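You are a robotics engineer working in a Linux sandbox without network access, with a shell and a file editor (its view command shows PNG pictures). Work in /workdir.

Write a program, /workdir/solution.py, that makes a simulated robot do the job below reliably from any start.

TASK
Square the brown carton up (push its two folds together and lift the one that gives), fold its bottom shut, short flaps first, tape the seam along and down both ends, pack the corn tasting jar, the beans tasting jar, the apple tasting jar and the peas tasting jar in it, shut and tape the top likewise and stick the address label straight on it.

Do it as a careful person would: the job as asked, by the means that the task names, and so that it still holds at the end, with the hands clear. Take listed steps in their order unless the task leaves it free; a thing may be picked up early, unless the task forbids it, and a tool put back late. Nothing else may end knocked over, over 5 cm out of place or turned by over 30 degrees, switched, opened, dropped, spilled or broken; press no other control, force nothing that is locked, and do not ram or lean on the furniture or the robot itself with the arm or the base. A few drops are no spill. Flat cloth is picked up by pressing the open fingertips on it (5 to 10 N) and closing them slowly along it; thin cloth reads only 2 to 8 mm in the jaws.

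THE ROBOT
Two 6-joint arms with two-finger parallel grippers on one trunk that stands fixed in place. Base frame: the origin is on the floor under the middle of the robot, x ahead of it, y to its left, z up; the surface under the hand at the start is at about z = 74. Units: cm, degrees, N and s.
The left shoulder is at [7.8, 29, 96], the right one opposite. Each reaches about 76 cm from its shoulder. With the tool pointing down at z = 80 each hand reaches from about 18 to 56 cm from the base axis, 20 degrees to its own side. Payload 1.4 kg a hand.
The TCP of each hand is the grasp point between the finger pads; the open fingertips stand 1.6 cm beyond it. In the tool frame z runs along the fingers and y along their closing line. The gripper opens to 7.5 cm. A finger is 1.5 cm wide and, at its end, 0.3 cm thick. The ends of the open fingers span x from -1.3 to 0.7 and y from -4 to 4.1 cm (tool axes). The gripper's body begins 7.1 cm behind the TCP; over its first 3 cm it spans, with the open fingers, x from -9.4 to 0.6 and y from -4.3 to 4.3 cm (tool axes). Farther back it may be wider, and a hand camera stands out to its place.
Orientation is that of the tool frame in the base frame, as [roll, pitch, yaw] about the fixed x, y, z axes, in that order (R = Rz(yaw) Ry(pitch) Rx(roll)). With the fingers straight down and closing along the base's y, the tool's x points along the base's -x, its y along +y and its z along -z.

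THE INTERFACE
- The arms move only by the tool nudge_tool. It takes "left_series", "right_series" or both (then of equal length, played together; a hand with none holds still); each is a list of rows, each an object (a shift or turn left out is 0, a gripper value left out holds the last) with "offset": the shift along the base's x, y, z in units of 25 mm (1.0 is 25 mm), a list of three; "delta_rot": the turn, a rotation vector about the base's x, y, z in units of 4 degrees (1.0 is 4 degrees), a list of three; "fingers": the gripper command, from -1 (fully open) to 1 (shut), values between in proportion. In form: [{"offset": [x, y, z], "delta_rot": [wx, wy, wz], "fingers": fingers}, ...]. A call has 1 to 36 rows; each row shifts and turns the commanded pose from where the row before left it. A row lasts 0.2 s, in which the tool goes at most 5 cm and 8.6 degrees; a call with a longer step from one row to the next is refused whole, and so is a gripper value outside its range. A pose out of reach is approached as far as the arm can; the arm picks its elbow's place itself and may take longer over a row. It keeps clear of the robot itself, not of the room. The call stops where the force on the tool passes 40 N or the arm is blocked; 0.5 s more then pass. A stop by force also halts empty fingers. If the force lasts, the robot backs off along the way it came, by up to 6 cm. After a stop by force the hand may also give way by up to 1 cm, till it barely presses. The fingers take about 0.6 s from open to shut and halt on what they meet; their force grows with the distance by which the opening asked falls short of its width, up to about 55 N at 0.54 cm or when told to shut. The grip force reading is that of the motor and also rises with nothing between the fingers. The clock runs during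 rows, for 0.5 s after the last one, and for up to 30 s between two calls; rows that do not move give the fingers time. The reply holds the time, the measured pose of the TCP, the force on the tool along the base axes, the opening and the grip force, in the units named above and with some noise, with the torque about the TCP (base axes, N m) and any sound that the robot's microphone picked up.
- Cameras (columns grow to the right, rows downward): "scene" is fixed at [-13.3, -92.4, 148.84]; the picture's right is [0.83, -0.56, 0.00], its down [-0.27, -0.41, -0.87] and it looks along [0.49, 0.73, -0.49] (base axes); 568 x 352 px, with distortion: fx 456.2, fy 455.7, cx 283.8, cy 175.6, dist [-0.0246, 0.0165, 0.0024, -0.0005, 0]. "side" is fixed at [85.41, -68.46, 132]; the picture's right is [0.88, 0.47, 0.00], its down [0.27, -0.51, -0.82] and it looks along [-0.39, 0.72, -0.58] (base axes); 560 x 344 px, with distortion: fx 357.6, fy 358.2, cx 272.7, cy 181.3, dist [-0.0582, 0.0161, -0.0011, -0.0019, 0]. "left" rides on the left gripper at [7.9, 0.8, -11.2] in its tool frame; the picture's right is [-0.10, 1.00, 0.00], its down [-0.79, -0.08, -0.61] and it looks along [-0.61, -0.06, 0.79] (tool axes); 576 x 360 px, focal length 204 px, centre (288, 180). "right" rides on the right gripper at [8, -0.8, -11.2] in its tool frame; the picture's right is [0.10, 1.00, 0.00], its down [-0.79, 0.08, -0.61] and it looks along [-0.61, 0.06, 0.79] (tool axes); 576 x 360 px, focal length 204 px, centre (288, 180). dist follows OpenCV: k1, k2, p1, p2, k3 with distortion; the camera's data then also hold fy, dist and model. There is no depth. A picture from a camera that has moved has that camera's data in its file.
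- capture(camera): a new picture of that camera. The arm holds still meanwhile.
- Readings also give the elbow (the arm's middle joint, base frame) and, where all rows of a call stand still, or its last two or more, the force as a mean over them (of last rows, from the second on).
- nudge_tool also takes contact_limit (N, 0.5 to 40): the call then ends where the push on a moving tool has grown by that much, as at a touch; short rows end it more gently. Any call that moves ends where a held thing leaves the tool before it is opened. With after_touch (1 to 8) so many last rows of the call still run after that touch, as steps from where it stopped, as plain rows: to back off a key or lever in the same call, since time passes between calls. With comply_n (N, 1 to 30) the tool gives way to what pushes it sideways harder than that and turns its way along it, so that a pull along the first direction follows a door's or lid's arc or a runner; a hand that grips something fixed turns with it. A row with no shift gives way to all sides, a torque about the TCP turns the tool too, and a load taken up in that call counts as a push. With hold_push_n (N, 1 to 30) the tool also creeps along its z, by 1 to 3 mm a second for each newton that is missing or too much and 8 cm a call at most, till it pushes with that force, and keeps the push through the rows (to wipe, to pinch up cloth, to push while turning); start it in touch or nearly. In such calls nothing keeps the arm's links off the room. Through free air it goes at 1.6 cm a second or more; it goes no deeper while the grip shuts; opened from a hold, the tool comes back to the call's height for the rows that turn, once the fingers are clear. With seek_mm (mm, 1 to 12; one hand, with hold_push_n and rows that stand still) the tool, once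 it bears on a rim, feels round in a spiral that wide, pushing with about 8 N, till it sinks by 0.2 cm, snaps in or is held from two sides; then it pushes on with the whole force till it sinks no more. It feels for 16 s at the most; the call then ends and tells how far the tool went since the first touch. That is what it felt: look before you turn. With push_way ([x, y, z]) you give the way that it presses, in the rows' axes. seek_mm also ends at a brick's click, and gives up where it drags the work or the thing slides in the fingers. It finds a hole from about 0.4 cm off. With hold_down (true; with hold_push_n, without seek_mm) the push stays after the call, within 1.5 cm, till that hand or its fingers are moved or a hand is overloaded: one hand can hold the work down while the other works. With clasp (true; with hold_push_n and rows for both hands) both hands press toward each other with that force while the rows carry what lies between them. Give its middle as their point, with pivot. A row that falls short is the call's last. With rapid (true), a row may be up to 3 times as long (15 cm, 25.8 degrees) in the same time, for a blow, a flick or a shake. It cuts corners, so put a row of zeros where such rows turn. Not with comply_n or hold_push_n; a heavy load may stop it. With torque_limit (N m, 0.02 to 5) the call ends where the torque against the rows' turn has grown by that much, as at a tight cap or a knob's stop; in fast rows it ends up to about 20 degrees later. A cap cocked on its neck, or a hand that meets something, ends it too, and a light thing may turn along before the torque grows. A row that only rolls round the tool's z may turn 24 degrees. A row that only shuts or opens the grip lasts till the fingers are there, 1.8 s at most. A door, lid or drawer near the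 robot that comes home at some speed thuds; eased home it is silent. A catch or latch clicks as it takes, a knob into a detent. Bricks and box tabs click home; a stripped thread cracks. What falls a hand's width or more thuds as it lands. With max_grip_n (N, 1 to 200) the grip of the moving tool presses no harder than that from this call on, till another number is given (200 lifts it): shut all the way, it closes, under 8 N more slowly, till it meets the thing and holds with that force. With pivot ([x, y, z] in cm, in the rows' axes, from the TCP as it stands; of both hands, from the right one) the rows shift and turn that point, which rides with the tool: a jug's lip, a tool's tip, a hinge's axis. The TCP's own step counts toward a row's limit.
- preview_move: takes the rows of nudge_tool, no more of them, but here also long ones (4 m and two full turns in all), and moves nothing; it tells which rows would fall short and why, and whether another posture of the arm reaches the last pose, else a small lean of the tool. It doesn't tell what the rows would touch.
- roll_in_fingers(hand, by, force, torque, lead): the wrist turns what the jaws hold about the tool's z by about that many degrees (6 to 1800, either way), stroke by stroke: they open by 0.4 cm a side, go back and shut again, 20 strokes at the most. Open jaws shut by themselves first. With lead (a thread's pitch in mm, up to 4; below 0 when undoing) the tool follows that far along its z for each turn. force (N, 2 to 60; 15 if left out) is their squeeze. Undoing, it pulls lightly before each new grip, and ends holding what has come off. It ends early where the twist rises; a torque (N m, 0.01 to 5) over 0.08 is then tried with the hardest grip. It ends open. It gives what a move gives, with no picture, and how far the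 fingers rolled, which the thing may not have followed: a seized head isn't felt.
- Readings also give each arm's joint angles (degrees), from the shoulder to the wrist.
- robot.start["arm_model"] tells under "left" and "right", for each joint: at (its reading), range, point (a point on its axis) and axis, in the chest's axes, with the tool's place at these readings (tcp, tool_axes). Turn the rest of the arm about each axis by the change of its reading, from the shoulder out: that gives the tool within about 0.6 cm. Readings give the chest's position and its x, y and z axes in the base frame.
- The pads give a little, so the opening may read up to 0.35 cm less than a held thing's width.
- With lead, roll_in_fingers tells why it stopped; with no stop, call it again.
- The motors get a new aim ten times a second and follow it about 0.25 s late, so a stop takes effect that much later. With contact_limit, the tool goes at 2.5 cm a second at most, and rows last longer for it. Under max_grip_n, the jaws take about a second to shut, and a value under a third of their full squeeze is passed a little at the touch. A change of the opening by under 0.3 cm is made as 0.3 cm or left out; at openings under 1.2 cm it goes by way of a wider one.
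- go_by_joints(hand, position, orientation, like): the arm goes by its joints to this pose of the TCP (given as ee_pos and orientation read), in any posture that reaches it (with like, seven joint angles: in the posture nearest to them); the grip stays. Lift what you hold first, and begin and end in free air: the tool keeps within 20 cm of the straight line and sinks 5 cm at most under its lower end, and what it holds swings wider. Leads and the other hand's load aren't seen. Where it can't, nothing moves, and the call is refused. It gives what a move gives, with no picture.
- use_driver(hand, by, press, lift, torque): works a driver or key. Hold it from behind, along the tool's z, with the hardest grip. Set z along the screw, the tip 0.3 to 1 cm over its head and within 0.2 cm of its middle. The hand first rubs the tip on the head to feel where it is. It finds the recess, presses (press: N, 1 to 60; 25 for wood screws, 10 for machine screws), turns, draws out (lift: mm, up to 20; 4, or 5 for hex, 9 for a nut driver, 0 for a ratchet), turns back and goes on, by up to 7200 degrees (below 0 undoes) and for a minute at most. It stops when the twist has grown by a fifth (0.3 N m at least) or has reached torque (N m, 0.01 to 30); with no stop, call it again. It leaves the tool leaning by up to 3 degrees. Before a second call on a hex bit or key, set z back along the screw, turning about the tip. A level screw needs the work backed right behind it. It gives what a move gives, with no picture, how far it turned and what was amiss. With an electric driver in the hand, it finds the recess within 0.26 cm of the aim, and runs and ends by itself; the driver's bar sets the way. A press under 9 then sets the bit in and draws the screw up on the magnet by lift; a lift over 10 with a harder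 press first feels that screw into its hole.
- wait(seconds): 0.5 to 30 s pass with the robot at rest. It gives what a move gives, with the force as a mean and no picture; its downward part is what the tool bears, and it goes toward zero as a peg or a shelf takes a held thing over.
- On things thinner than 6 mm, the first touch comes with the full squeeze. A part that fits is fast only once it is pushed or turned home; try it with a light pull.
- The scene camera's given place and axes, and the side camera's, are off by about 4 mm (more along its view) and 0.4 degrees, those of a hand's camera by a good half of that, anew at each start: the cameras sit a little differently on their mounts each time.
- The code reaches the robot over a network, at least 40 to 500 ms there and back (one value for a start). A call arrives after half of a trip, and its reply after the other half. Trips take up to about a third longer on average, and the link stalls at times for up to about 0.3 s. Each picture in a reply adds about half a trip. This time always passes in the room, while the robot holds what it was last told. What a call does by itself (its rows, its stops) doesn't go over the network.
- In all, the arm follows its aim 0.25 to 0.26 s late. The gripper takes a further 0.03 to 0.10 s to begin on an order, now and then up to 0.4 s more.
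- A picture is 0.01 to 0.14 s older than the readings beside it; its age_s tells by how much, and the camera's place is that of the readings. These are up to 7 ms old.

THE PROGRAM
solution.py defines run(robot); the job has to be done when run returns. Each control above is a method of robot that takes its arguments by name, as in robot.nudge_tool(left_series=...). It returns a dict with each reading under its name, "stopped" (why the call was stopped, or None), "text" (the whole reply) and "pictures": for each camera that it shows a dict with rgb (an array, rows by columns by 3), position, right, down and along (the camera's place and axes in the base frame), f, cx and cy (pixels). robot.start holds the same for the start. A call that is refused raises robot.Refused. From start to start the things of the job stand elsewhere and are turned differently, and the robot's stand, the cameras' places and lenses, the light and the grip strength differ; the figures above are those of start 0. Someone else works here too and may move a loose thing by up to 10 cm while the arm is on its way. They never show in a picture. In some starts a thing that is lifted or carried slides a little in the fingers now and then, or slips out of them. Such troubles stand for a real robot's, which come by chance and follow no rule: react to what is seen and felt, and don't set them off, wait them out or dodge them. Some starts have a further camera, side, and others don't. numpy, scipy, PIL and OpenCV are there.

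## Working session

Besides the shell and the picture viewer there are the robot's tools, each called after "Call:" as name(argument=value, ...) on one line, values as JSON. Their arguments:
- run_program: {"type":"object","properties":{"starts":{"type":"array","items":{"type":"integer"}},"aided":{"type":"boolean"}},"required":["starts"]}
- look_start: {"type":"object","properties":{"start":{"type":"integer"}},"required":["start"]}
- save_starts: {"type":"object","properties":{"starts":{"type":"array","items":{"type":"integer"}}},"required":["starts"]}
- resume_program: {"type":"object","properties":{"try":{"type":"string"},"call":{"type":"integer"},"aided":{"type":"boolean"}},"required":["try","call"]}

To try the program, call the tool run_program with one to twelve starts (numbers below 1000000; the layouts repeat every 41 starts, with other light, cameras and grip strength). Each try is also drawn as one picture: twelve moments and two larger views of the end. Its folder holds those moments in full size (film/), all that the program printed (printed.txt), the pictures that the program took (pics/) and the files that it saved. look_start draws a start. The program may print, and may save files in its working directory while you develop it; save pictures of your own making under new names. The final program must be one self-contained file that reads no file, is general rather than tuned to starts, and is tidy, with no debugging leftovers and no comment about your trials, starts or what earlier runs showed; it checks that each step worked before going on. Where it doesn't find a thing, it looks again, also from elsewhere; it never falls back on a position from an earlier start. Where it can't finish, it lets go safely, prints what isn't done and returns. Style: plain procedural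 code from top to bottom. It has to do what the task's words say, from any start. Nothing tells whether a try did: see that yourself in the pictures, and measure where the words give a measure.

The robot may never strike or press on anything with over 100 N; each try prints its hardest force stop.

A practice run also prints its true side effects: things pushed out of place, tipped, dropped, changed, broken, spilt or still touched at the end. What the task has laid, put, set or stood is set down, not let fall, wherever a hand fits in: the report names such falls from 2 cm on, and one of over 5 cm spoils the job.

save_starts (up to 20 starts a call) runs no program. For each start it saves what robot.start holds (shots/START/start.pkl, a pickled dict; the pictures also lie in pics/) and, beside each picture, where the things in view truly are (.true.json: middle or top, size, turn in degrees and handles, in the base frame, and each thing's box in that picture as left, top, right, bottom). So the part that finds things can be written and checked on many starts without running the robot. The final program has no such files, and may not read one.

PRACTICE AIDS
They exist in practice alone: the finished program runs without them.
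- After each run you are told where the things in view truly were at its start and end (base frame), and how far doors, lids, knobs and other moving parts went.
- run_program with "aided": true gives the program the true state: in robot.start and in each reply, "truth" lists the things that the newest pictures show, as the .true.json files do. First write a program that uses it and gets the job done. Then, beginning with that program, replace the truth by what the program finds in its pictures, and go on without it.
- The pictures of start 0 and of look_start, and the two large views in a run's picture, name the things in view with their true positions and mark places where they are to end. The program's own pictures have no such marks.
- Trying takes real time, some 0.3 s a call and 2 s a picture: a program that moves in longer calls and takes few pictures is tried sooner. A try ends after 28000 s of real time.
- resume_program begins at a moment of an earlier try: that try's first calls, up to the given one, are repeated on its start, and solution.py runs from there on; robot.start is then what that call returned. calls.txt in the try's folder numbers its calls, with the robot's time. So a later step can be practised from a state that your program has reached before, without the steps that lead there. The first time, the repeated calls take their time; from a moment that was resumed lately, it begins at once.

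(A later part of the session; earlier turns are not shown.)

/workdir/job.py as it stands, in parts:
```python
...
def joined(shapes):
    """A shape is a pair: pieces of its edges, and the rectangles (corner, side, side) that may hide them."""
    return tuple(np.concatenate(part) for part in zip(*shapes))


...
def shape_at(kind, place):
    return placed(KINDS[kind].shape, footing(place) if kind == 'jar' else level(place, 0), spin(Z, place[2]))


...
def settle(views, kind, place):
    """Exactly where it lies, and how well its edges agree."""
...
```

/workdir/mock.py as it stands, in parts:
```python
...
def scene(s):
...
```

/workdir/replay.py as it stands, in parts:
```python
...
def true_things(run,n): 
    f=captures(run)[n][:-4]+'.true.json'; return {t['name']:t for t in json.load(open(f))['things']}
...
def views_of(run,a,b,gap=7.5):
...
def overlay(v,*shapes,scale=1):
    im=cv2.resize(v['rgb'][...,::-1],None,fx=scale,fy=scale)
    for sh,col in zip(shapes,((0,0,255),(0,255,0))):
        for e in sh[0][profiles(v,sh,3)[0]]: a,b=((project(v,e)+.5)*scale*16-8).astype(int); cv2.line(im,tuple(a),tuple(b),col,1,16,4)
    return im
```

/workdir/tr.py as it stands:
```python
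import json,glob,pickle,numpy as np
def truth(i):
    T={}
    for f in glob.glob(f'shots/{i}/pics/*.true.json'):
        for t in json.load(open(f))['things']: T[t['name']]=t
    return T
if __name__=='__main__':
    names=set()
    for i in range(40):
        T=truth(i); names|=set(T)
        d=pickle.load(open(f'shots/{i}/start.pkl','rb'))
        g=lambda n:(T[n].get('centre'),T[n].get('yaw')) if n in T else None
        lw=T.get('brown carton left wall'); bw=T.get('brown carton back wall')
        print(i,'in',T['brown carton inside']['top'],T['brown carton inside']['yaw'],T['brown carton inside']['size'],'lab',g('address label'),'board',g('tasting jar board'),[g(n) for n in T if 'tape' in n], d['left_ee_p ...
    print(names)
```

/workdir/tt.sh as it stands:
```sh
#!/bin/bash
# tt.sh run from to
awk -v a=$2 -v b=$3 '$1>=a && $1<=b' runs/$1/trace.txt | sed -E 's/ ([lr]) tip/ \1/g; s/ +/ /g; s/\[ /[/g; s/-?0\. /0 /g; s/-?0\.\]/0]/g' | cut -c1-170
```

```bash
cd /workdir && cat src/p2_see.py src/p3_fit.py src/pb_run.py; cat dev.py; cat tmp/sol_main.py; cat replay.py
```

```text
# ---------------------------------------------------------------- pictures

CUBE = np.array(list(product((-1, 1), repeat=3)))


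def aim_views(views):
    """Sets where each picture was truly taken from."""
    for camera, fault in FAULT.items():
        own = [v for v in views if v['camera'] == camera]
        p, R, mount = np.zeros((len(own), 3)), [np.eye(3)] * len(own), fault
        if own and camera in HANDS:
            q, give = np.array([v['joints'] for v in own]).swapaxes(0, 1)
            p, R = frames(camera, q + misreading(camera, q, fault) - give)[:2]
            p, mount = p + fault[12:15], fault[6:12]
        turn = Rotation.from_rotvec(mount[:3], degrees=True).as_matrix()
        for v, origin, axes in zip(own, p, R):
            v['at'], v['axes'] = origin + axes @ (v['mount'][0] + mount[3:]), axes @ turn @ v['mount'][1]


def project(view, points):
    d = (points - view['at']) @ view['axes']
    x, y = np.moveaxis(d[..., :2] / np.maximum(d[..., 2:], 0.3), -1, 0)
    if view['dist'].any():
        k1, k2, p1, p2, k3 = view['dist']
        r = np.minimum(x * x + y * y, 1.5)
        s = 1 + r * (k1 + r * (k2 + r * k3))
        x, y = x * s + 2 * p1 * x * y + p2 * (r + 2 * x * x), y * s + p1 * (r + 2 * y * y) + 2 * p2 * x * y
    return np.stack([x, y], -1) * view['focus'] + view['centre']


def depth(view, points):
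    return (points - view['at']) @ view['axes'][:, 2]


def sample(image, pixels):
    flat = pixels.astype(np.float32).reshape(len(pixels), -1, 2)
    return cv2.remap(image, flat, None, cv2.INTER_LINEAR).reshape(pixels.shape[:-1] + image.shape[2:])


def arm_hulls(hand):
    """Sets of points whose hulls cover the arm and what it holds."""
    p, R, _, joints = frames(hand, true_joints(hand))
    half = reading(hand, 'grip_width') / 2
    finger = np.array([(0.8, -0.2, 1.8), (0.8, 0.5, 1.8), (-1.5, -0.2, 1.8), (-1.5, 0.6, 1.8), (0.8, -0.2, -7.1),
                       (0.8, 3.1, -7.1), (-9.4, -0.2, -6.5), (-9.4, 3.1, -7.1)]) + half * Y
    parts = [finger, finger * [1, -1, 1], CUBE * [5.1, max(half + 3, 4.5), 0.6] - [4.3, 0, 7.6],
             CUBE * [5.1, 4.5, 2] - [4.3, 0, 10], CUBE * [3.6, 3.6, 4.5] - [4.4, 0, 16],
             CUBE * [5, 2.4, 2] + [5.5, 0, -11.5]]
    if hand in HELD:
        balls = HELD[hand]['balls']
        parts.append((balls[:, None, :3] + 0.8 * CUBE * balls[:, None, 3:4]).reshape(-1, 3))
    links = [np.concatenate([a + 3.4 * CUBE, b + 3.4 * CUBE]) for a, b in zip(joints[1:4], joints[2:5])]
    return [hull + FAULT[hand][12:15] for hull in [p + part @ R.T for part in parts] + links]


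def look(camera):
    """Takes a picture. Its tone holds the logarithms of brightness, of red over green and of green over blue."""
    picture = LINK['robot'].capture(camera=camera)['pictures'][camera]
    at = np.array(picture['position'], float)
    axes = Rotation.from_matrix(np.c_[picture['right'], picture['down'], picture['along']]).as_matrix()
    red, green, blue = cv2.split(np.log(cv2.GaussianBlur(picture['rgb'].astype(np.float32), (0, 0), 0.6) + 12))
    view = {'camera': camera, 'rgb': picture['rgb'], 'mount': (at, axes),
            'focus': np.array([picture['f'], picture.get('fy', picture['f'])]),
            'centre': np.array([picture['cx'], picture['cy']]) - 0.5,
            'dist': np.array(picture.get('dist', np.zeros(5)), float),
            'tone': cv2.merge([green, 3 * (red - green), 1.5 * (green - blue)]),
            'clear': np.full(red.shape, 999, np.float32)}
    if camera in HANDS:
        p, R = read_pose(camera)
        q = joints_for(camera, p, R)[0]
        view['mount'] = (at - p) @ R, R.T @ axes
        view['joints'] = q, q + misreading(camera, q, FAULT[camera]) - true_joints(camera)
    aim_views([view])
    for hull in arm_hulls('left') + arm_hulls('right'):
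        ahead = depth(view, hull)
        if ahead.min() > 0.3:
            outline = cv2.convexHull(np.clip(project(view, hull), -9000, 9000).astype(np.int32))
            covered = cv2.fillConvexPoly(np.zeros(red.shape, np.uint8), outline, 1) > 0
            view['clear'][covered] = np.minimum(view['clear'][covered], ahead.mean())
    return view


def fixed_views():
    return [look(camera) for camera in ('scene', 'side') if camera in LINK['cameras']]
# ---------------------------------------------------------------- shapes and their edges in the pictures

def pieces(corners, counts):
    """A line through the corners, cut into so many pieces a side."""
    corners = np.asarray(corners, float)
    sides = zip(corners, corners[1:], np.broadcast_to(counts, len(corners) - 1))
    points = np.concatenate([np.linspace(a, b, n, endpoint=False) for a, b, n in sides] + [corners[-1:]])
    return np.stack([points[:-1], points[1:]], 1)


def joined(shapes):
    """A shape is a pair: pieces of its edges, and the rectangles (corner, side, side) that may hide them."""
    return tuple(np.concatenate(part) for part in zip(*shapes))


def placed(shape, origin, axes):
    return shape[0] @ axes.T + origin, shape[1] @ axes.T + np.outer(X, origin)


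def ring(middle, radius, count=12):
    return pieces([middle + radius * heading(a) for a in np.linspace(0, 360, count + 1)], 1), np.zeros((0, 3, 3))


def block(middle, half):
    middle, sides = np.asarray(middle, float), np.diag(half)
    square = np.array([(1, 1, 0), (-1, 1, 0), (-1, -1, 0), (1, -1, 0), (1, 1, 0)])
    counts = [max(2, int(0.8 * half[k % 2])) for k in range(4)]
    edges = [pieces(middle + (square + s * Z) * half, counts) for s in ((1, -1) if half[2] > 0.1 else (1,))]
    if half[2] > 1.5:
        edges += [pieces(middle + np.array([c - Z, c + Z]) * half, 3) for c in square[:4]]
    faces = [[middle + s * sides[k] - sides[k - 1] - sides[k - 2], 2 * sides[k - 1], 2 * sides[k - 2]]
             for k in range(3) for s in (1, -1)]
    return np.concatenate(edges), np.array(faces)


def unblocked(eye, points, faces):
    corner, a, b = faces.swapaxes(0, 1)
    normal, ray = unit(np.cross(a, b)), points - eye
    t = dot(corner - eye, normal) / (ray @ normal.T + 1e-9)
    hit = eye + t[..., None] * ray[:, None] - corner
    inside = np.maximum(np.abs(dot(hit, a) / dot(a, a) - 0.5), np.abs(dot(hit, b) / dot(b, b) - 0.5)) < 0.5
    return ~((t > 0) & (t < 1) & inside & (np.abs(dot(points[:, None] - corner, normal)) > 0.1)).any(1)


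def profiles(view, shape, span):
    """For the edge pieces in sight: their numbers, their normals, and the picture's edge strength along these."""
    edges, faces = shape
    middles = edges.mean(1)
    pixels, ahead = project(view, middles), depth(view, middles)
    run = np.diff(project(view, edges), axis=1)[:, 0]
    inside = (pixels > 0).all(1) & (pixels < view['clear'].shape[::-1]).all(1)
    seen = np.flatnonzero(inside & (ahead > 3) & (norm(run) > 2) & unblocked(view['at'], middles, faces))
    along, length = unit(run[seen]), np.minimum(norm(run[seen]), 14)[:, None]
    normal = along[:, ::-1] * [-1, 1]
    if not len(seen):
        return seen, normal, np.zeros((0, 2 * span + 1))
    line = pixels[seen, None] + np.arange(-span - 4, span + 5)[:, None] * normal[:, None]
    strip = line[:, :, None] + np.linspace(-0.45, 0.45, 7)[:, None] * (length * along)[:, None, None]
    tone = sample(view['tone'], strip).mean(2)
    free = ~maximum_filter1d(sample(view['clear'], line) < ahead[seen, None], 9, axis=1)[:, 4:-4]
    step = norm(tone[:, 2:] - tone[:, :-2])
    step = np.maximum(step[:, 3:-3] - 0.8 * np.minimum(step[:, :-6], step[:, 6:]) - 0.012, 0) * free
    peak = maximum_filter1d(step, 5, axis=1)
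    strength = step ** 2 / (peak + 1e-6) / (peak + 0.06) * np.sqrt(length / 14)
    keep = free.mean(1) > 0.3
    return seen[keep], normal[keep], strength[keep]


def best_shift(strength, slopes, start, scale):
    """The change of the parameters, in their spreads, that lays the most pieces on edges, and the share that do."""
    rows = np.arange(len(strength), dtype=np.float32)
    blurred = {w: gaussian_filter1d(maximum_filter1d(strength, w), 0.35 * w + 0.2).astype(np.float32)
               for w in (1, 3, 5, 9)}

    def worth(width, shifts):
        columns = (shifts @ slopes.T + strength.shape[1] // 2).astype(np.float32)
        hits = cv2.remap(blurred[width], columns, np.tile(rows, (len(shifts), 1)), cv2.INTER_LINEAR)
        return hits.sum(1) - 0.5 * dot(start + shifts, start + shifts)

    found = []
    for widest in (9, 5, 3):
        mean, spread = np.zeros(len(start)), np.eye(len(start)) * scale ** 2
        for turn in range(16):
            shifts = RNG.multivariate_normal(mean, spread, 1500 if turn < 3 else 400)
            pixels = np.sqrt(dot(slopes @ spread, slopes).mean())
            width = 1 if pixels < 1.5 or turn > 12 else min(widest, 3 if pixels < 4 else 5 if pixels < 9 else 9)
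            best = shifts[np.argsort(-worth(width, shifts))[:40]]
            mean, spread = best.mean(0), 0.75 * np.cov(best.T) + 0.2 * spread
        found.append(mean)
    shift = found[np.argmax(worth(1, np.array(found)))]
    return shift, worth(3, shift[None])[0] / (len(strength) + 4)


def fit(views, model, guess, spread, scales=(1, 0.4, 0.12)):
    """The parameters near the guess that lay the model's edges on those in the pictures, and how well (0 to 1)."""
    x, steps = np.array(guess, float), np.diag(spread)[np.nonzero(spread)]
    gone = np.zeros(len(steps))
    for scale in scales:
        shape = model(x)
        middles = shape[0].mean(1)
        varied = np.array([model(x + 0.05 * step)[0].mean(1) for step in steps])
        strength, slopes = [], []
        for view in views:
            seen, normal, profile = profiles(view, shape, int(10 + 50 * scale))
            strength.append(profile)
            slopes.append(dot(project(view, varied[:, seen]) - project(view, middles[seen]), normal).T / 0.05)
        if sum(map(len, strength)) < 8:
            return x, 0
        shift, score = best_shift(np.concatenate(strength), np.concatenate(slopes), gone, scale)
        x, gone = x + shift @ steps, gone + shift
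    return x, score


# ---------------------------------------------------------------- calibration

ARM_SPREAD = [0.5, 0.5, 0.5, 2.5, 2, 2] + [0.25] * 3 + [0.2] * 3 + [0.6, 0.4, 0.4] + [0.4, 0.6]
FAULT_SPREAD = np.array(2 * ARM_SPREAD + [0.4] * 12)


def match_features(views):
    """Spots seen in two pictures: the pictures' numbers and the rays to the spot in each camera's axes."""
    sift = cv2.SIFT_create(900, contrastThreshold=0.015)
    rays, marks, pairs, paired = [], [], [], []
    for view in views:
        mask = cv2.erode((view['clear'] > 900).astype(np.uint8), np.ones((9, 9)))
        spots, mark = sift.detectAndCompute(cv2.cvtColor(view['rgb'], cv2.COLOR_RGB2GRAY), mask)
        need(len(spots) > 2, 'the %s camera shows nothing' % view['camera'])
        flat = (np.array([[s.pt] for s in spots]) - 0.25 - view['centre']) / view['focus']
        rays.append(unit(np.c_[cv2.undistortPoints(flat, np.eye(3), view['dist'])[:, 0], np.ones(len(spots))]))
        marks.append(np.sqrt(mark / mark.sum(1, keepdims=True)))
    for a, b in combinations(range(len(views)), 2):
        unlike = 1 - marks[a] @ marks[b].T
        partner, two = unlike.argmin(1), np.partition(unlike, 1, axis=1)
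        sure = (two[:, 0] < 0.55 * two[:, 1]) & (unlike.argmin(0)[partner] == np.arange(len(partner)))
        pairs += [(a, b)] * sure.sum()
        paired.append(np.stack([rays[a][sure], rays[b][partner[sure]]], 1))
    return np.array(pairs), np.concatenate(paired)


def sight_lines(views, matches):
    pairs, rays = matches
    at, axes = np.array([v['at'] for v in views]), np.array([v['axes'] for v in views])
    return at[pairs.T], np.einsum('knij,nkj->kni', axes[pairs.T], rays)


def mismatch(views, matches):
    """By how many degrees the two sight lines to each spot miss each other."""
    at, (a, b) = sight_lines(views, matches)
    base = at[1] - at[0]
    slack = np.hypot(norm(np.cross(a, np.cross(b, base))), norm(np.cross(b, np.cross(base, a))))
    return dot(base, np.cross(a, b)) / (slack + 1e-9) / DEG


def adjust(views, misfit, tolerances, x=(), spread=()):
    """Sets the faults of arms and cameras, and the parameters x, so that the misfit (degrees) is least."""
    def errors(values):
        FAULT.update(zip(FAULT, np.split(values[:46], [17, 34, 40])))
        aim_views(views)
        return misfit(values[46:])

    values = np.concatenate([*FAULT.values(), x])
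    prior, spread = np.r_[np.zeros(46), x], np.r_[FAULT_SPREAD, spread]
    for turn, tolerance in enumerate(tolerances):
        error = errors(values)
        if turn % 4 == 0:
            slopes = np.array([errors(values + 0.01 * step) - error for step in np.eye(len(values))]) / 0.01
        weighted = slopes / (2 * tolerance * (1 + (error / tolerance / 1.5) ** 2)) ** 2
        values = values - np.linalg.solve(weighted @ slopes.T + np.diag(spread ** -2.0),
                                          weighted @ error + (values - prior) / spread ** 2)
    errors(values)
    return values[46:]
# ---------------------------------------------------------------- the job

def fold_shut():
    fold_short_flaps()
    fold_long_flaps()


def let_go(hand):
    """Stops pushing, sets down what the hand holds, and takes the hand clear."""
    go(hand, shifted(AIM[hand]), step=0.5)
    if hand in HELD:
        home = shifted(HELD[hand]['home'], gap=0)
        travel(hand, shifted(home, 3 * Z), step=2)
        go(hand, home, step=0.4)
        del HELD[hand]
    set_jaws(hand, min(WIDE, reading(hand, 'grip_width') + 1.5))
    park(hand)


def run(robot):
    steps = [('finding the things', lambda: find_things(survey())), ('squaring the carton', square_up),
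             ('standing it up', lambda: stand_up('on legs')), ('folding its bottom', fold_shut),
             ('taping its bottom', tape_seam), ('tipping it over', tip_over),
             ('standing it on its bottom', lambda: stand_up('upright'))]
    steps += [('packing jar %d' % (k + 1), lambda slot=slot: pack_jar(slot)) for k, slot in enumerate(SLOTS)]
    steps += [('folding the top', fold_shut), ('taping the top', tape_seam), ('sticking the label on', stick_label)]
    connect(robot)
    for k, (_, step) in enumerate(steps):
        try:
            step()
        except (RuntimeError, robot.Refused) as trouble:
            print('Stopped: %s. Not done: %s.' % (trouble, ', '.join(name for name, _ in steps[k:])))
            break
    for hand in HANDS:
        try:
            let_go(hand)
        except (RuntimeError, robot.Refused) as trouble:
            print('The %s hand is not clear: %s.' % (hand, trouble))
import sys,pickle,time,os,traceback
sys.path.insert(0,'/workdir')
import job
from job import *
np.set_printoptions(precision=2,suppress=True,linewidth=170)
TRUE={}
def tone(rgb):
    red, green, blue = cv2.split(np.log(cv2.GaussianBlur(rgb.astype(np.float32), (0, 0), 0.6) + 12))
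    return cv2.merge([green, 3 * (red - green), 1.5 * (green - blue)])
def slim(views): return [{k:(x.astype(np.float16) if k=='clear' else x) for k,x in v.items() if k!='tone'} for v in views]
def fat(views): return [dict(v,clear=v['clear'].astype(np.float32),tone=tone(v['rgb'])) for v in views]
class Spy:
    def __init__(s,robot): s.robot=robot; s.start=robot.start; s.n=0; s.note(robot.start)
    def note(s,r):
        for t in r.get('truth',[]): TRUE[t['name'].replace('brown carton ','')]=dict(t,call=s.n)
        for l in r.get('text','').split('\n'):
            if s.n and l and not l.startswith(('left_','right_','clock','chest','stopped','picture','A new','truth','stops so far')) and 'joints allow' not in l and not(l.startswith('heard') and 'thud' not in l and 'snap' not in l) and 'left_ee_pos' in r:
                print('  NOTE',s.n,l.replace(' hand out of reach, approached as far as the arm can','').replace('a rip','r')[:200])
    def __getattr__(s,name):
        def call(**kw):
            s.n+=1; r=getattr(s.robot,name)(**kw)
            if name!='capture': r.pop('truth',None); s.moved=s.n
            if r.get('stopped'): print('  STOP',s.n,str(r['stopped'])[:80])
            s.note(r); return r
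        return call
def true_places(T):
    P={}
    if 'inside' in T:
        i=T['inside']; P['flat carton']=np.r_[(np.array(i['top'])+4*heading(i['yaw']+90)+6.75*heading(i['yaw']))[:2],i['yaw']]
    for k,n,d in [('board','tasting jar board',0),('label','address label',90),('gun','red tape gun',0)]+[(j,j+' tasting jar',0) for j in ('corn','beans','apple','peas')]:
        if n in T: P[k]=np.r_[T[n]['centre'][:2],T[n]['yaw']+d]
    return P
def true_carton(tag='',brief=False):
    T={k:t for k,t in TRUE.items() if t['call']>LINK['robot'].moved}; sh=None
    for n in ('left wall','right wall','back wall'):
        if n in T: sh=T[n]['now'] if n!='back wall' else 180-T[n]['now']
    if sh is None: return print(tag,'no truth')
    k=np.cos(sh*DEG)*6.8; s=np.sin(sh*DEG); W={'front':(-k,-6.9*s,4.55),'back':(k,6.9*s,4.55),'left':(-9.7,0,4.2),'right':(9.7,0,4.2)}; A=[]; B=[]
    for w,(a,b,h) in W.items():
        n='brown carton' if w=='front' else w+' wall'
        if n in T: A.append([a,b,0]); B.append(T[n]['centre'])
        for e,sg in (('top',-1),('bottom',1)):
            if '%s %s flap'%(w,e) in T: A.append([a,b,sg*h]); B.append(T['%s %s flap'%(w,e)]['pivot'])
    A=np.array(A); B=np.array(B); M=Rotation.align_vectors(B-B.mean(0),A-A.mean(0))[0].as_matrix(); O=B.mean(0)-M@A.mean(0)
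    o,ax=carton_frame(); end='bottom' if M[:,2]@ax[:,2]>0 else 'top'; f=[]; legs=[]
    for d in (X,Y,-X,-Y):
        w=max(W,key=lambda w:unit(M@[*W[w][:2],0])@ax@d); t=T.get('%s %s flap'%(w,end)); f.append('%d'%round(t['now']) if t else '?')
        t=T.get('%s %s flap'%(w,'top' if end=='bottom' else 'bottom'))
        if t and abs(t['now']-STANCES[CARTON['stance']][2])>3: legs.append('leg%d:%d'%(len(f)-1,t['now']))
    f+=legs
    x=M[:,0]*np.sign(M[:,0]@ax[:,0]); z=M[:,2]*np.sign(M[:,2]@ax[:,2]); r=Rotation.from_matrix(np.c_[x,np.cross(z,x),z]@ax.T).as_rotvec(degrees=True)
    if brief: return print(tag,'| d%.1f %.1f %.1f r%d %d %d s%d'%(*(O-o)@ax,*r.round(),sh),*f)
    st=CARTON['state']; print(tag,'n%d t%d'%(LINK['robot'].n,LINK['now']['clock']),'est %.1f %.1f y%d s%d'%tuple(st[:4]),*st[4:].round().astype(int),'| true d%.1f %.1f %.1f r%d %d %d s%d'%(*(O-o),*r.round(),sh),*f)
SCORE=[0]
def spy_on():
    f0,s0=job.fit,job.see_carton
    def fit(*a,**k):
        r=f0(*a,**k); SCORE[0]=r[1]; return r
    def see(*a,**k):
        try: return s0(*a,**k)
        finally: true_carton('see %.2f'%SCORE[0])
    job.fit,job.see_carton=fit,see; n0=job.send; l0=job.settle
    def trace(*a): print(LINK['robot'].n,*a,file=open('trace.txt','a'))
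    def send(tracks,*a,**k):
        r=n0(tracks,*a,**k); f=[x.name for x in traceback.extract_stack() if x.name not in('send','go','move','both')][-1]
        trace(f,*['%s tip%s d%s F%s T%s w%.1f'%(h[0],(here(h).p+1.6*here(h).R[:,2]).round(1),(here(h).p-AIM[h].p).round(1),reading(h,'force').round().astype(int),reading(h,'wrist_torque').round(1),reading(h,'grip_width')) for h in tracks]); return r
    def settle(v,k,p):
        r=l0(v,k,p); trace('settle',k,len(v),r[0].round(1),'%.2f'%r[1]); return r
    k0=job.look
    def look_(c):
        r=k0(c); pickle.dump((LINK['robot'].n,{k:v for k,v in LINK['now'].items() if k[:4] in('left','righ')},{k:getattr(job,k) for k in STATE}),open('looks.pkl','ab')); return r
    job.send,job.settle,job.look=send,settle,look_
STATE=('SENT','AIM','HELD','FAULT','PLACE','SOLID','CARTON')
def save(name):
    pickle.dump(({k:getattr(job,k) for k in STATE},{k:v for k,v in LINK.items() if k not in('robot','now')},LINK['robot'].n,LINK['now']['clock']),open('state_%s.pkl'%name,'wb')); print('== %s n%d t%d'%(name,LINK['robot'].n,LINK['now']['clock']))
def restore(robot):
    import glob
    for f in sorted(glob.glob('/workdir/runs/*/state_*.pkl'),reverse=True):
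        S,L,n,t=pickle.load(open(f,'rb'))
        if -0.25<robot.start['clock']-t<(40 if 'failed' in f else 0.25) and all(norm(S['SENT'][h][0]-robot.start[h+'_ee_pos'])<6 for h in HANDS):
            for k in STATE: getattr(job,k).clear(); getattr(job,k).update(S[k])
            LINK.update(L,robot=robot,now=robot.start); CARTON.setdefault('taped','taped' in f); robot.n=robot.moved=n; return f.split('state_')[1][:-4]
    raise RuntimeError('no state for %s'%robot.start['clock'])
def practise(robot,steps):
    out=sys.stdout; sys.stdout=open('log.txt','w',1)
    try: r=practise_(robot,steps)
    finally: sys.stdout=out
    print(r)
def practise_(robot,steps):
    robot=Spy(robot); spy_on(); names=[n for n,_ in steps]
    if robot.start['clock']>1: steps=steps[names.index(restore(robot))+1:]
    else: connect(robot)
    for n,f in steps:
        try: f()
        except Exception as e:
            m=' '.join(['FAILED',n,'n%d'%robot.n,repr(e)[:200]]+['%s:%d'%(x.name,x.lineno) for x in traceback.extract_tb(e.__traceback__)[1:] if 'job' in x.filename and x.name not in('need','go','move')]); print(m); LINK['now']=robot.wait(seconds=0.5); save('failed'); [look(h) for h in HANDS]; fixed_views(); 'state' in CARTON and true_carton('end'); return m
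        LINK['now']=robot.wait(seconds=0.5); save(n)
    return 'done'
def short(tag=''):
    for c in ('scene','side','left','right'):
        if c in LINK['cameras']:
            LINK['robot'].capture(camera=c)
            if sum(t['call']>LINK['robot'].moved for k,t in TRUE.items() if 'flap' in k)>=7: break
    true_carton(tag,True)
def watch(*names,every=99):
    m0=job.move
    def move(ways,**k):
        if not any(x.name in names for x in traceback.extract_stack()[-4:]): return m0(ways,**k)
        for i in range(0,len(list(ways.values())[0]),every):
            r=m0({h:w[i:i+every] for h,w in ways.items()},**k); o,ax=carton_frame()
            short(' '.join('%s%s F%s'%(h[0],((here(h).p+1.6*here(h).R[:,2]-o)@ax).round(1),(reading(h,'force')@ax).round().astype(int)) for h in ways).replace('  ',' ').replace('[ ','['))
        return r
    job.move=move
def log_rolls():
    r0=job.roll
    def roll(*a,**k):
        r=r0(*a,**k); o,ax=gun_frame(here('right')); A=carton_frame()[1]; side=((o+ax@ROLLER-carton_top())@A)[1]
        print(LINK['robot'].n,*['%g'%x for x in np.round(a[-1],1)],'-> %.1f %.1f y%.1f'%(*r,side),'F%d %d'%tuple((reading('right','force')@A)[::2]),'T%.2f'%(reading('right','wrist_torque')@A)[1],'l%d'%(np.arcsin(ax[:,0]@A[:,0])/DEG),'a%d %d'%tuple((ax[:,2]@A)[::2]/DEG),'rip'*LINK['now']['text'].split('heard')[-1].count(' rip')*heard('rip'),'snap'*heard('snap')); return r
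    job.roll=roll
def log_checks():
    t0=job.tape_shown
    def ts(*a):
        r=t0(*a); print('shown',r.round(2)); return r
    job.tape_shown=ts
    h0=job.see_gun
    def sih():
        r=h0(); print('inhand',LINK['robot'].n,'%.2f'%SCORE[0],HELD['right']['slid'].round(1)[[0,2,4]],r); return r
    job.see_gun=sih
def steps():
    return ([('found',lambda:find_things(survey())),('squared',job.square_up),('stood',lambda:job.stand_up('on legs')),('short',job.fold_short_flaps),('folded',job.fold_long_flaps),
      ('taped',job.tape_seam),('tipped',job.tip_over),('turned',lambda:job.stand_up('upright'))]+[(j,lambda k=k:job.pack_jar(k)) for j,k in zip(JARS,SLOTS)]
      +[('short2',job.fold_short_flaps),('folded2',job.fold_long_flaps),('taped2',job.tape_seam)]+([('labelled',job.stick_label)] if hasattr(job,'stick_label') else []))

def log_label():
    s0=job.see_label
    def sl(v,m,y,*a):
        r=s0(v,m,y,*a); t=TRUE['address label']; print('label n%d'%LINK['robot'].n,'exp',m.round(1),round(y,1),'seen',r[0].round(1),'%.2f'%r[1],'true',t['centre'],t['yaw']+90,t['foot_top_z'],t['call']); return r
    job.see_label=sl
import sys; sys.path.insert(0,'/workdir')
from dev import *
def run(robot):
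    log_checks(); log_label()
    practise(robot,steps())
from mock import *
import glob,json
def captures(run):
    n=[int(l.split()[0]) for l in open('/workdir/runs/%s/calls.txt'%run) if 'capture' in l]; f=sorted(glob.glob('/workdir/runs/%s/pics/*.png'%run),key=lambda f:int(f.split('/')[-1].split('_')[0]))
    return dict(zip(n[::-1],f[::-1]))
def picture(f):
    d=json.load(open(f[:-4]+'.json')); d['rgb']=cv2.imread(f)[...,::-1].copy(); return f[:-4].split('_')[-1],d
def true_things(run,n): 
    f=captures(run)[n][:-4]+'.true.json'; return {t['name']:t for t in json.load(open(f))['things']}
LOOK=job.look
def views_of(run,a,b,gap=7.5):
    C=captures(run); M=LINK['robot']; P=[picture(C[n]) for n in sorted(C) if a<=n<=b]; out=[]; S={}
    if os.path.exists('/workdir/runs/%s/looks.pkl'%run):
        f=open('/workdir/runs/%s/looks.pkl'%run,'rb')
        while f.peek(1): x=pickle.load(f); S[x[0]]=x[1:]
    def pose(c,d):
        s=M.start; p0=s['pictures'][c]; R0=Rotation.from_euler('xyz',s[c+'_orientation'],degrees=True).as_matrix(); A=lambda d:Rotation.from_matrix(np.c_[d['right'],d['down'],d['along']]).as_matrix()
        R=A(d)@A(p0).T@R0; p=np.array(d['position'])-R@R0.T@(np.array(p0['position'])-s[c+'_ee_pos']); M.P[c]=(p,Rotation.from_matrix(R)); M.w[c]=gap; LINK['now']=M.reply(); SENT[c]=(p,R)
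    for c,d in P:
        if c in HANDS and len(P)<8: pose(c,d)
    for n,(c,d) in zip([n for n in sorted(C) if a<=n<=b],P):
        if n in S:
            LINK['now']=S[n][0]
            for k in STATE: getattr(job,k).clear(); getattr(job,k).update(S[n][1][k])
        elif c in HANDS: pose(c,d)
        M.capture=lambda camera:{'pictures':{c:d}}; out.append(LOOK(c))
    return out
def overlay(v,*shapes,scale=1):
    im=cv2.resize(v['rgb'][...,::-1],None,fx=scale,fy=scale)
    for sh,col in zip(shapes,((0,0,255),(0,255,0))):
        for e in sh[0][profiles(v,sh,3)[0]]: a,b=((project(v,e)+.5)*scale*16-8).astype(int); cv2.line(im,tuple(a),tuple(b),col,1,16,4)
    return im
```

```bash
cd /workdir && ./tt.sh 135_start125 345 372; cat mock.py | head -60; ls runs | tail -30
```

```text
345 travel r[40.9 -17.4 95.7] d[-0.2 0 0 ] F[0 -1 -1] T[0 0 0] w5.1
350 travel r[40.9 -17.3 95.7] d[-0.3 -0.1 0 ] F[0 0 -2] T[0 0 0] w5.1
351 pack_jar r[47.9 -13.2 85.4] d[-0.3 -0.1 0 ] F[-2 0 -2] T[0 0 0] w5.1
352 set_jar_down r[48. -13.2 79.7] d[-0.2 -0.1 0.1] F[-1 0 -1] T[0 0 0] w5.1
353 set_jar_down r[48. -13.2 78. ] d[-0.2 -0.1 -0.1] F[-2 0 2] T[-0.1 0 0 ] w5.1
354 set_jaws r[48. -13.2 78. ] d[-0.2 -0.1 -0.1] F[1 0 0] T[0 0 0] w6.1
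355 pack_jar r[41. -17.4 95.4] d[-0.2 -0.1 -0.3] F[1 1 0] T[0 0 0] w6.1
360 travel r[32.2 -39.4 95.7] d[0.1 0 -0.1] F[1 0 1] T[0 0 0] w6.1
361 travel l[46.7 20.4 85.9] d[-0.3 -0.1 0.2] F[-3 1 0] T[0 0 0] w7.5
362 settle jar 1 [46.9 21.2 0 ] 0.55
363 travel l[46.4 21.1 85.7] d[-0.3 -0.2 0 ] F[1 0 -1] T[0 0 0] w7.5
364 take_jar l[45.9 21.3 80.4] d[-0.6 0 2.2] F[1 -5 29] T[1.1 -0.2 0 ] w7.5
365 set_jaws l[46.5 20.8 78.4] d[-0.1 -0.5 0.2] F[0 -1 1] T[0 0 0] w0.0
366 set_jaws l[46.5 20.8 78.3] d[-0.1 -0.5 0.1] F[-2 -1 0] T[0 0 0] w7.5
367 take_jar l[46.6 20.9 85.7] d[-0.2 -0.3 0 ] F[3 -1 -1] T[0 0 0] w7.5
368 travel l[46.5 20.9 85.7] d[-0.2 -0.4 0 ] F[1 -1 1] T[0 0 0] w7.5
369 settle jar 1 [46.1 20.9 0 ] 0.19
369 settle jar 1 [55.4 32.9 0 ] 0.27
369 settle jar 1 [45.8 21.6 0 ] 0.21
369 settle jar 1 [51.7 29.2 0 ] 0.22
370 travel l[35. 23.5 93.5] d[-0.2 -0.3 -0.1] F[2 0 0] T[0 0 0] w7.5
from dev import *
class Mock:
    def __init__(s,start=0):
        d=pickle.load(open('/workdir/shots/%d/start.pkl'%start,'rb')); s.start=d; s.t=0; s.n=0; s.stop=0.3; s.w={h:7.5 for h in HANDS}
        s.P={h:(np.array(d[h+'_ee_pos']),Rotation.from_euler('xyz',d[h+'_orientation'],degrees=True)) for h in HANDS}
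    def reply(s):
        r={'stopped':None,'text':'','clock':s.t}
        for h in HANDS: r.update({h+'_ee_pos':s.P[h][0],h+'_orientation':s.P[h][1].as_euler('xyz',degrees=True),h+'_grip_width':s.w[h],h+'_force':[0,0,0],h+'_wrist_torque':[0,0,0],h+'_grip_force':0})
        return r
    def nudge_tool(s,**kw):
        s.n+=1
        for h in HANDS:
            for row in kw.get(h+'_series',[]):
                assert norm(np.array(row['offset']))<=2 and norm(np.array(row['delta_rot']))<=2.15 and len(kw[h+'_series'])<=36
                s.P[h]=(s.P[h][0]+2.5*np.array(row['offset']),Rotation.from_rotvec(4*np.array(row['delta_rot']),degrees=True)*s.P[h][1]); s.w[h]=max((1-row['fingers'])*3.75,s.stop)
        for h in HANDS:
            if h+'_series' in kw and AIM[h].push.any():
                q=joints_for(h,*SENT[h])[0]-SERVO_GIVE*joint_torques(h,commanded(h,AIM[h])[1],AIM[h].push); p,R=frames(h,q)[:2]; s.P[h]=(p,Rotation.from_matrix(R))
            elif h+'_series' in kw: s.P[h]=(SENT[h][0],Rotation.from_matrix(SENT[h][1]))
        s.t+=0.7+0.2*max(len(kw.get(h+'_series',[])) for h in HANDS); return s.reply()
    def wait(s,seconds): s.t+=seconds; return s.reply()
    def capture(s,camera): return {'pictures':s.start['pictures']}
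from tr import truth
def scene(s):
    "the things of a layout, from the saved truth"
    for d in (AIM,HELD,PLACE,SOLID,CARTON): d.clear()
    connect(Mock(s)); P=true_places({k.replace('brown carton ',''):t for k,t in truth(s).items()}); R=pickle.load(open('/workdir/tmp/rooms.pkl','rb'))[s]
    P.setdefault('gun',R['gun'])
    for j in JARS: P.setdefault(j,P['board'])
    for n,p in P.items(): note(n,p)
    c=PLACE['corner']=R['corner']; A=spin(Z,c[2]); SOLID['table']=[box([60,0,64],[60,120,10])]; SOLID['wall']=[box(level(c,100)+9*A[:,1],[100,10,60],A)]
    B=A@spin(Y,31); SOLID['placard']=[box(np.maximum(level(c,74)+A@[45,-67,0],[63,-99,0])+B@[3,0,15],[3,23,16],B)]
    for h in HANDS: 
        w=way_at(h,PARK[h],7.5); LINK['robot'].P[h]=(w.p,Rotation.from_matrix(w.R)); LINK['now']=LINK['robot'].reply(); take_as_aim(h)
def blind():
    job.look=lambda c:None; job.look_again=lambda *a:0; job.locate=lambda v,k,p,*a,**kw:(p,1)
    def see(hand,loose=1,folds=6,views=None):
        if not views: glance(hand,carton_frame()[0])
        return 0
    job.norm_=job.norm
    job.see_carton=see; c0=job.choose
    def ch(*a,**k):
        r=c0(*a,**k); CH[sys._getframe(1).f_code.co_name+':%d'%sys._getframe(1).f_lineno+a[0][0]]=r; return r
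    job.choose=ch
CH={}
def load(run,name,s=0):
    S,L,n,t=pickle.load(open('/workdir/runs/%s/state_%s.pkl'%(run,name),'rb')); scene(s); blind()
    for k in STATE: getattr(job,k).clear(); getattr(job,k).update(S[k])
    LINK.update(L); CARTON.setdefault('taped',False)
    for h in HANDS: LINK['robot'].P[h]=(SENT[h][0],Rotation.from_matrix(SENT[h][1]))
    LINK['now']=LINK['robot'].reply()
def why(hand,ways,other=None,boxes=None):
    w=stack(ways); _,q,sp=commanded(hand,w); A=arm_balls(hand,q,w.gap); out=['spare',sp.round().astype(int),'own %.1f'%A[2].min(),'box %.1f'%(distance(A[0],boxes or others())-A[1]).min(),'q',q[sp.argmin()].round().astype(int)]
    if other:
        o=stack(other); B=arm_balls(OTHER[hand],commanded(OTHER[hand],o)[1],o.gap); b=between(A,B); k=b.argmin(); f=lambda r:r+1.5*(r>3.5)
        D=norm(A[0][k][:,None]-B[0][min(k,len(other)-1)])-f(A[1])[:,None]-f(B[1]); out+=['apart %.1f'%b.min(),k,*np.unravel_index(D.argmin(),D.shape)]
    print(hand,*out)
def verbose():
    c0=job.choose; L=[]
    def ch(*a,**k):
125_start118
125_start119
125_start82
125_start83
125_start85
125_start87
125_start92
126_start82
127_start87
128_start87
129_start82
129_start83
129_start85
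129_start92
130_start83
131_start83
132_start83
133_start83
134_start83
135_start101
135_start116
135_start118
135_start119
135_start125
135_start127
135_start129
135_start130
135_start134
135_start161
136_start129
```

```bash
cd /workdir && cat > tmp/j1.py <<'E'
from replay import *
scene(0)
run='135_start125'
v=views_of(run,362,362)[0]
T=true_things(run,362)
for k,t in T.items():
    if 'jar' in k: print(k,t['centre'],t['size'],t.get('foot_top_z'))
print({k:PLACE[k] for k in PLACE})
p,s=settle([v],'jar',PLACE['apple'] if 0 else np.array([46.9,21.2,0])); print(p,s)
ims=[cv2.resize(v['rgb'][...,::-1],None,fx=2.5,fy=2.5), overlay(v,shape_at('jar',p),joined([shape_at('jar',PLACE[j]) for j in JARS if j in PLACE]+[shape_at('board',PLACE['board'])]),scale=2.5)]
cv2.imwrite('tmp/a.png',np.vstack(ims))
print(FAULT['left']); print(v['joints'])
E
./py tmp/j1.py
```

```text
Traceback (most recent call last):
  File "/workdir/tmp/j1.py", line 5, in <module>
    T=true_things(run,362)
  File "/workdir/replay.py", line 9, in true_things
    f=captures(run)[n][:-4]+'.true.json'; return {t['name']:t for t in json.load(open(f))['things']}
                                                                                 ~~~~^^^
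FileNotFoundError: [Errno 2] No such file or directory: '/workdir/runs/135_start125/pics/397_left.true.json'
```

View /workdir/tmp/a.png

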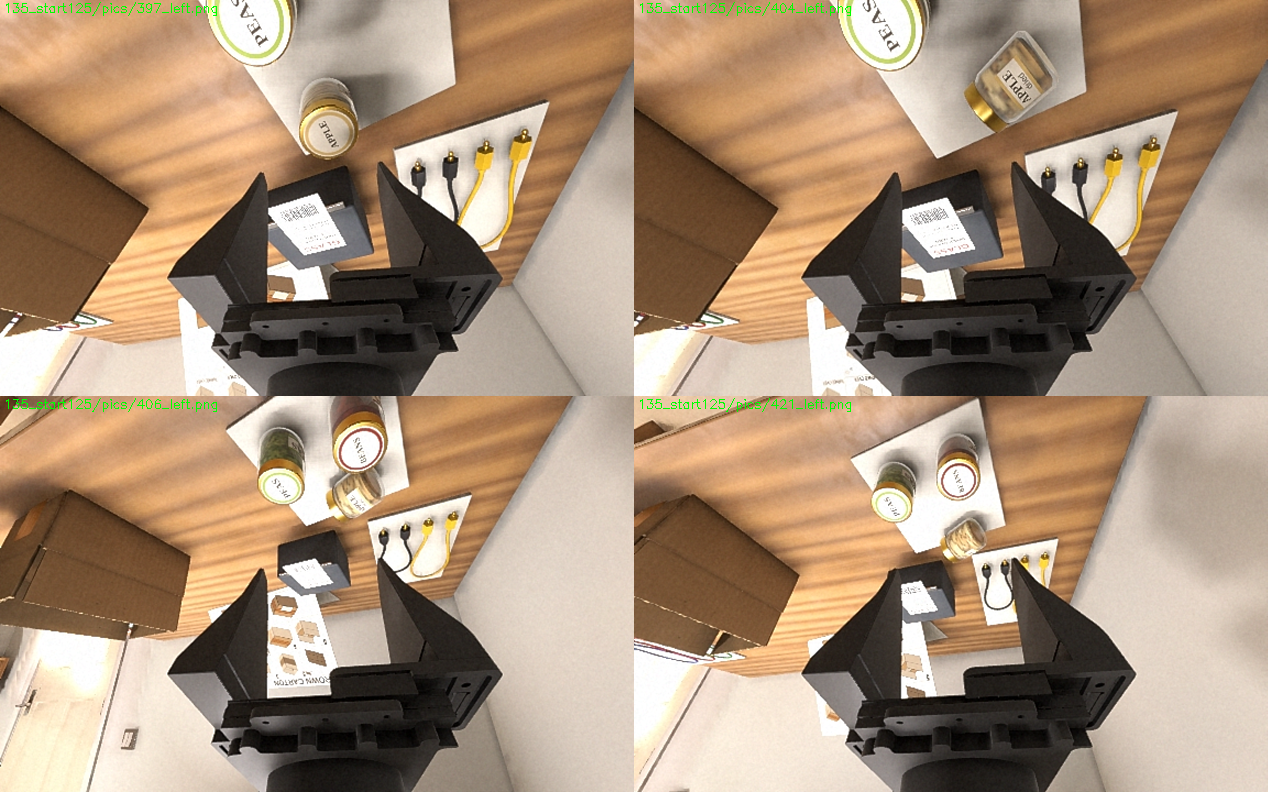

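```bash
cd /workdir && cat > tmp/j1.py <<'E'
from replay import *
scene(0)
run='135_start125'
v=views_of(run,362,362)[0]
print({k:PLACE[k] for k in PLACE})
p,s=settle([v],'jar',PLACE['apple']); print(p,s)
ims=[cv2.resize(v['rgb'][...,::-1],None,fx=2.5,fy=2.5), overlay(v,shape_at('jar',p),joined([shape_at('jar',PLACE[j]) for j in JARS if j in PLACE]+[shape_at('board',PLACE['board'])]),scale=2.5)]
cv2.imwrite('tmp/a.png',np.vstack([i[:550] for i in ims]))
print(FAULT['left']); print(v['joints']); print(AIM['left']); print(v['at'])
E
./py tmp/j1.py; grep -n "apple" runs/135_start125/*.txt | head; ls runs/135_start125
```

```text
{'flat carton': array([ 45.54, -11.02, -93.39]), 'label': array([57.87, 15.59,  3.72]), 'gun': array([ 47.51, -46.9 ,   6.6 ]), 'board': array([41.81, 23.97,  9.58]), 'beans': array([47.06, 20.47,  0.  ]), 'apple': array([36.72, 27.51,  0.  ]), 'peas': array([38.18, 18.99, -0.  ]), 'corner': array([25.43, 48.77,  2.72]), 'work': array([ 41.51,  -9.5 , -30.  ])}
[36.72 27.51  0.  ] 0.0
[-0.5   0.1  -0.77  0.32 -2.53 -1.77 -0.26 -0.02  0.15  0.1  -0.35 -0.05 -0.21  0.64  0.03  0.02 -0.49]
(array([14.51, 38.62, 75.93, 58.17, 92.73,  2.59]), array([-0.04,  0.12, -0.12,  0.01, -0.02, -0.01]))
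Way(p=array([46.77, 20.53, 87.3 ]), R=array([[-0.97,  0.23,  0.12],
       [ 0.22,  0.97, -0.03],
       [-0.12, -0.  , -0.99]]), push=array([0., 0., 0., 0., 0., 0.]), gap=array(7.5))
[37.49 23.02 97.75]
calls.txt
film
film.png
log.txt
looks.pkl
pics
printed.txt
solution.py
state_corn.pkl
state_failed.pkl
state_folded.pkl
state_found.pkl
state_short.pkl
state_squared.pkl
state_stood.pkl
state_taped.pkl
state_tipped.pkl
state_turned.pkl
trace.txt
```

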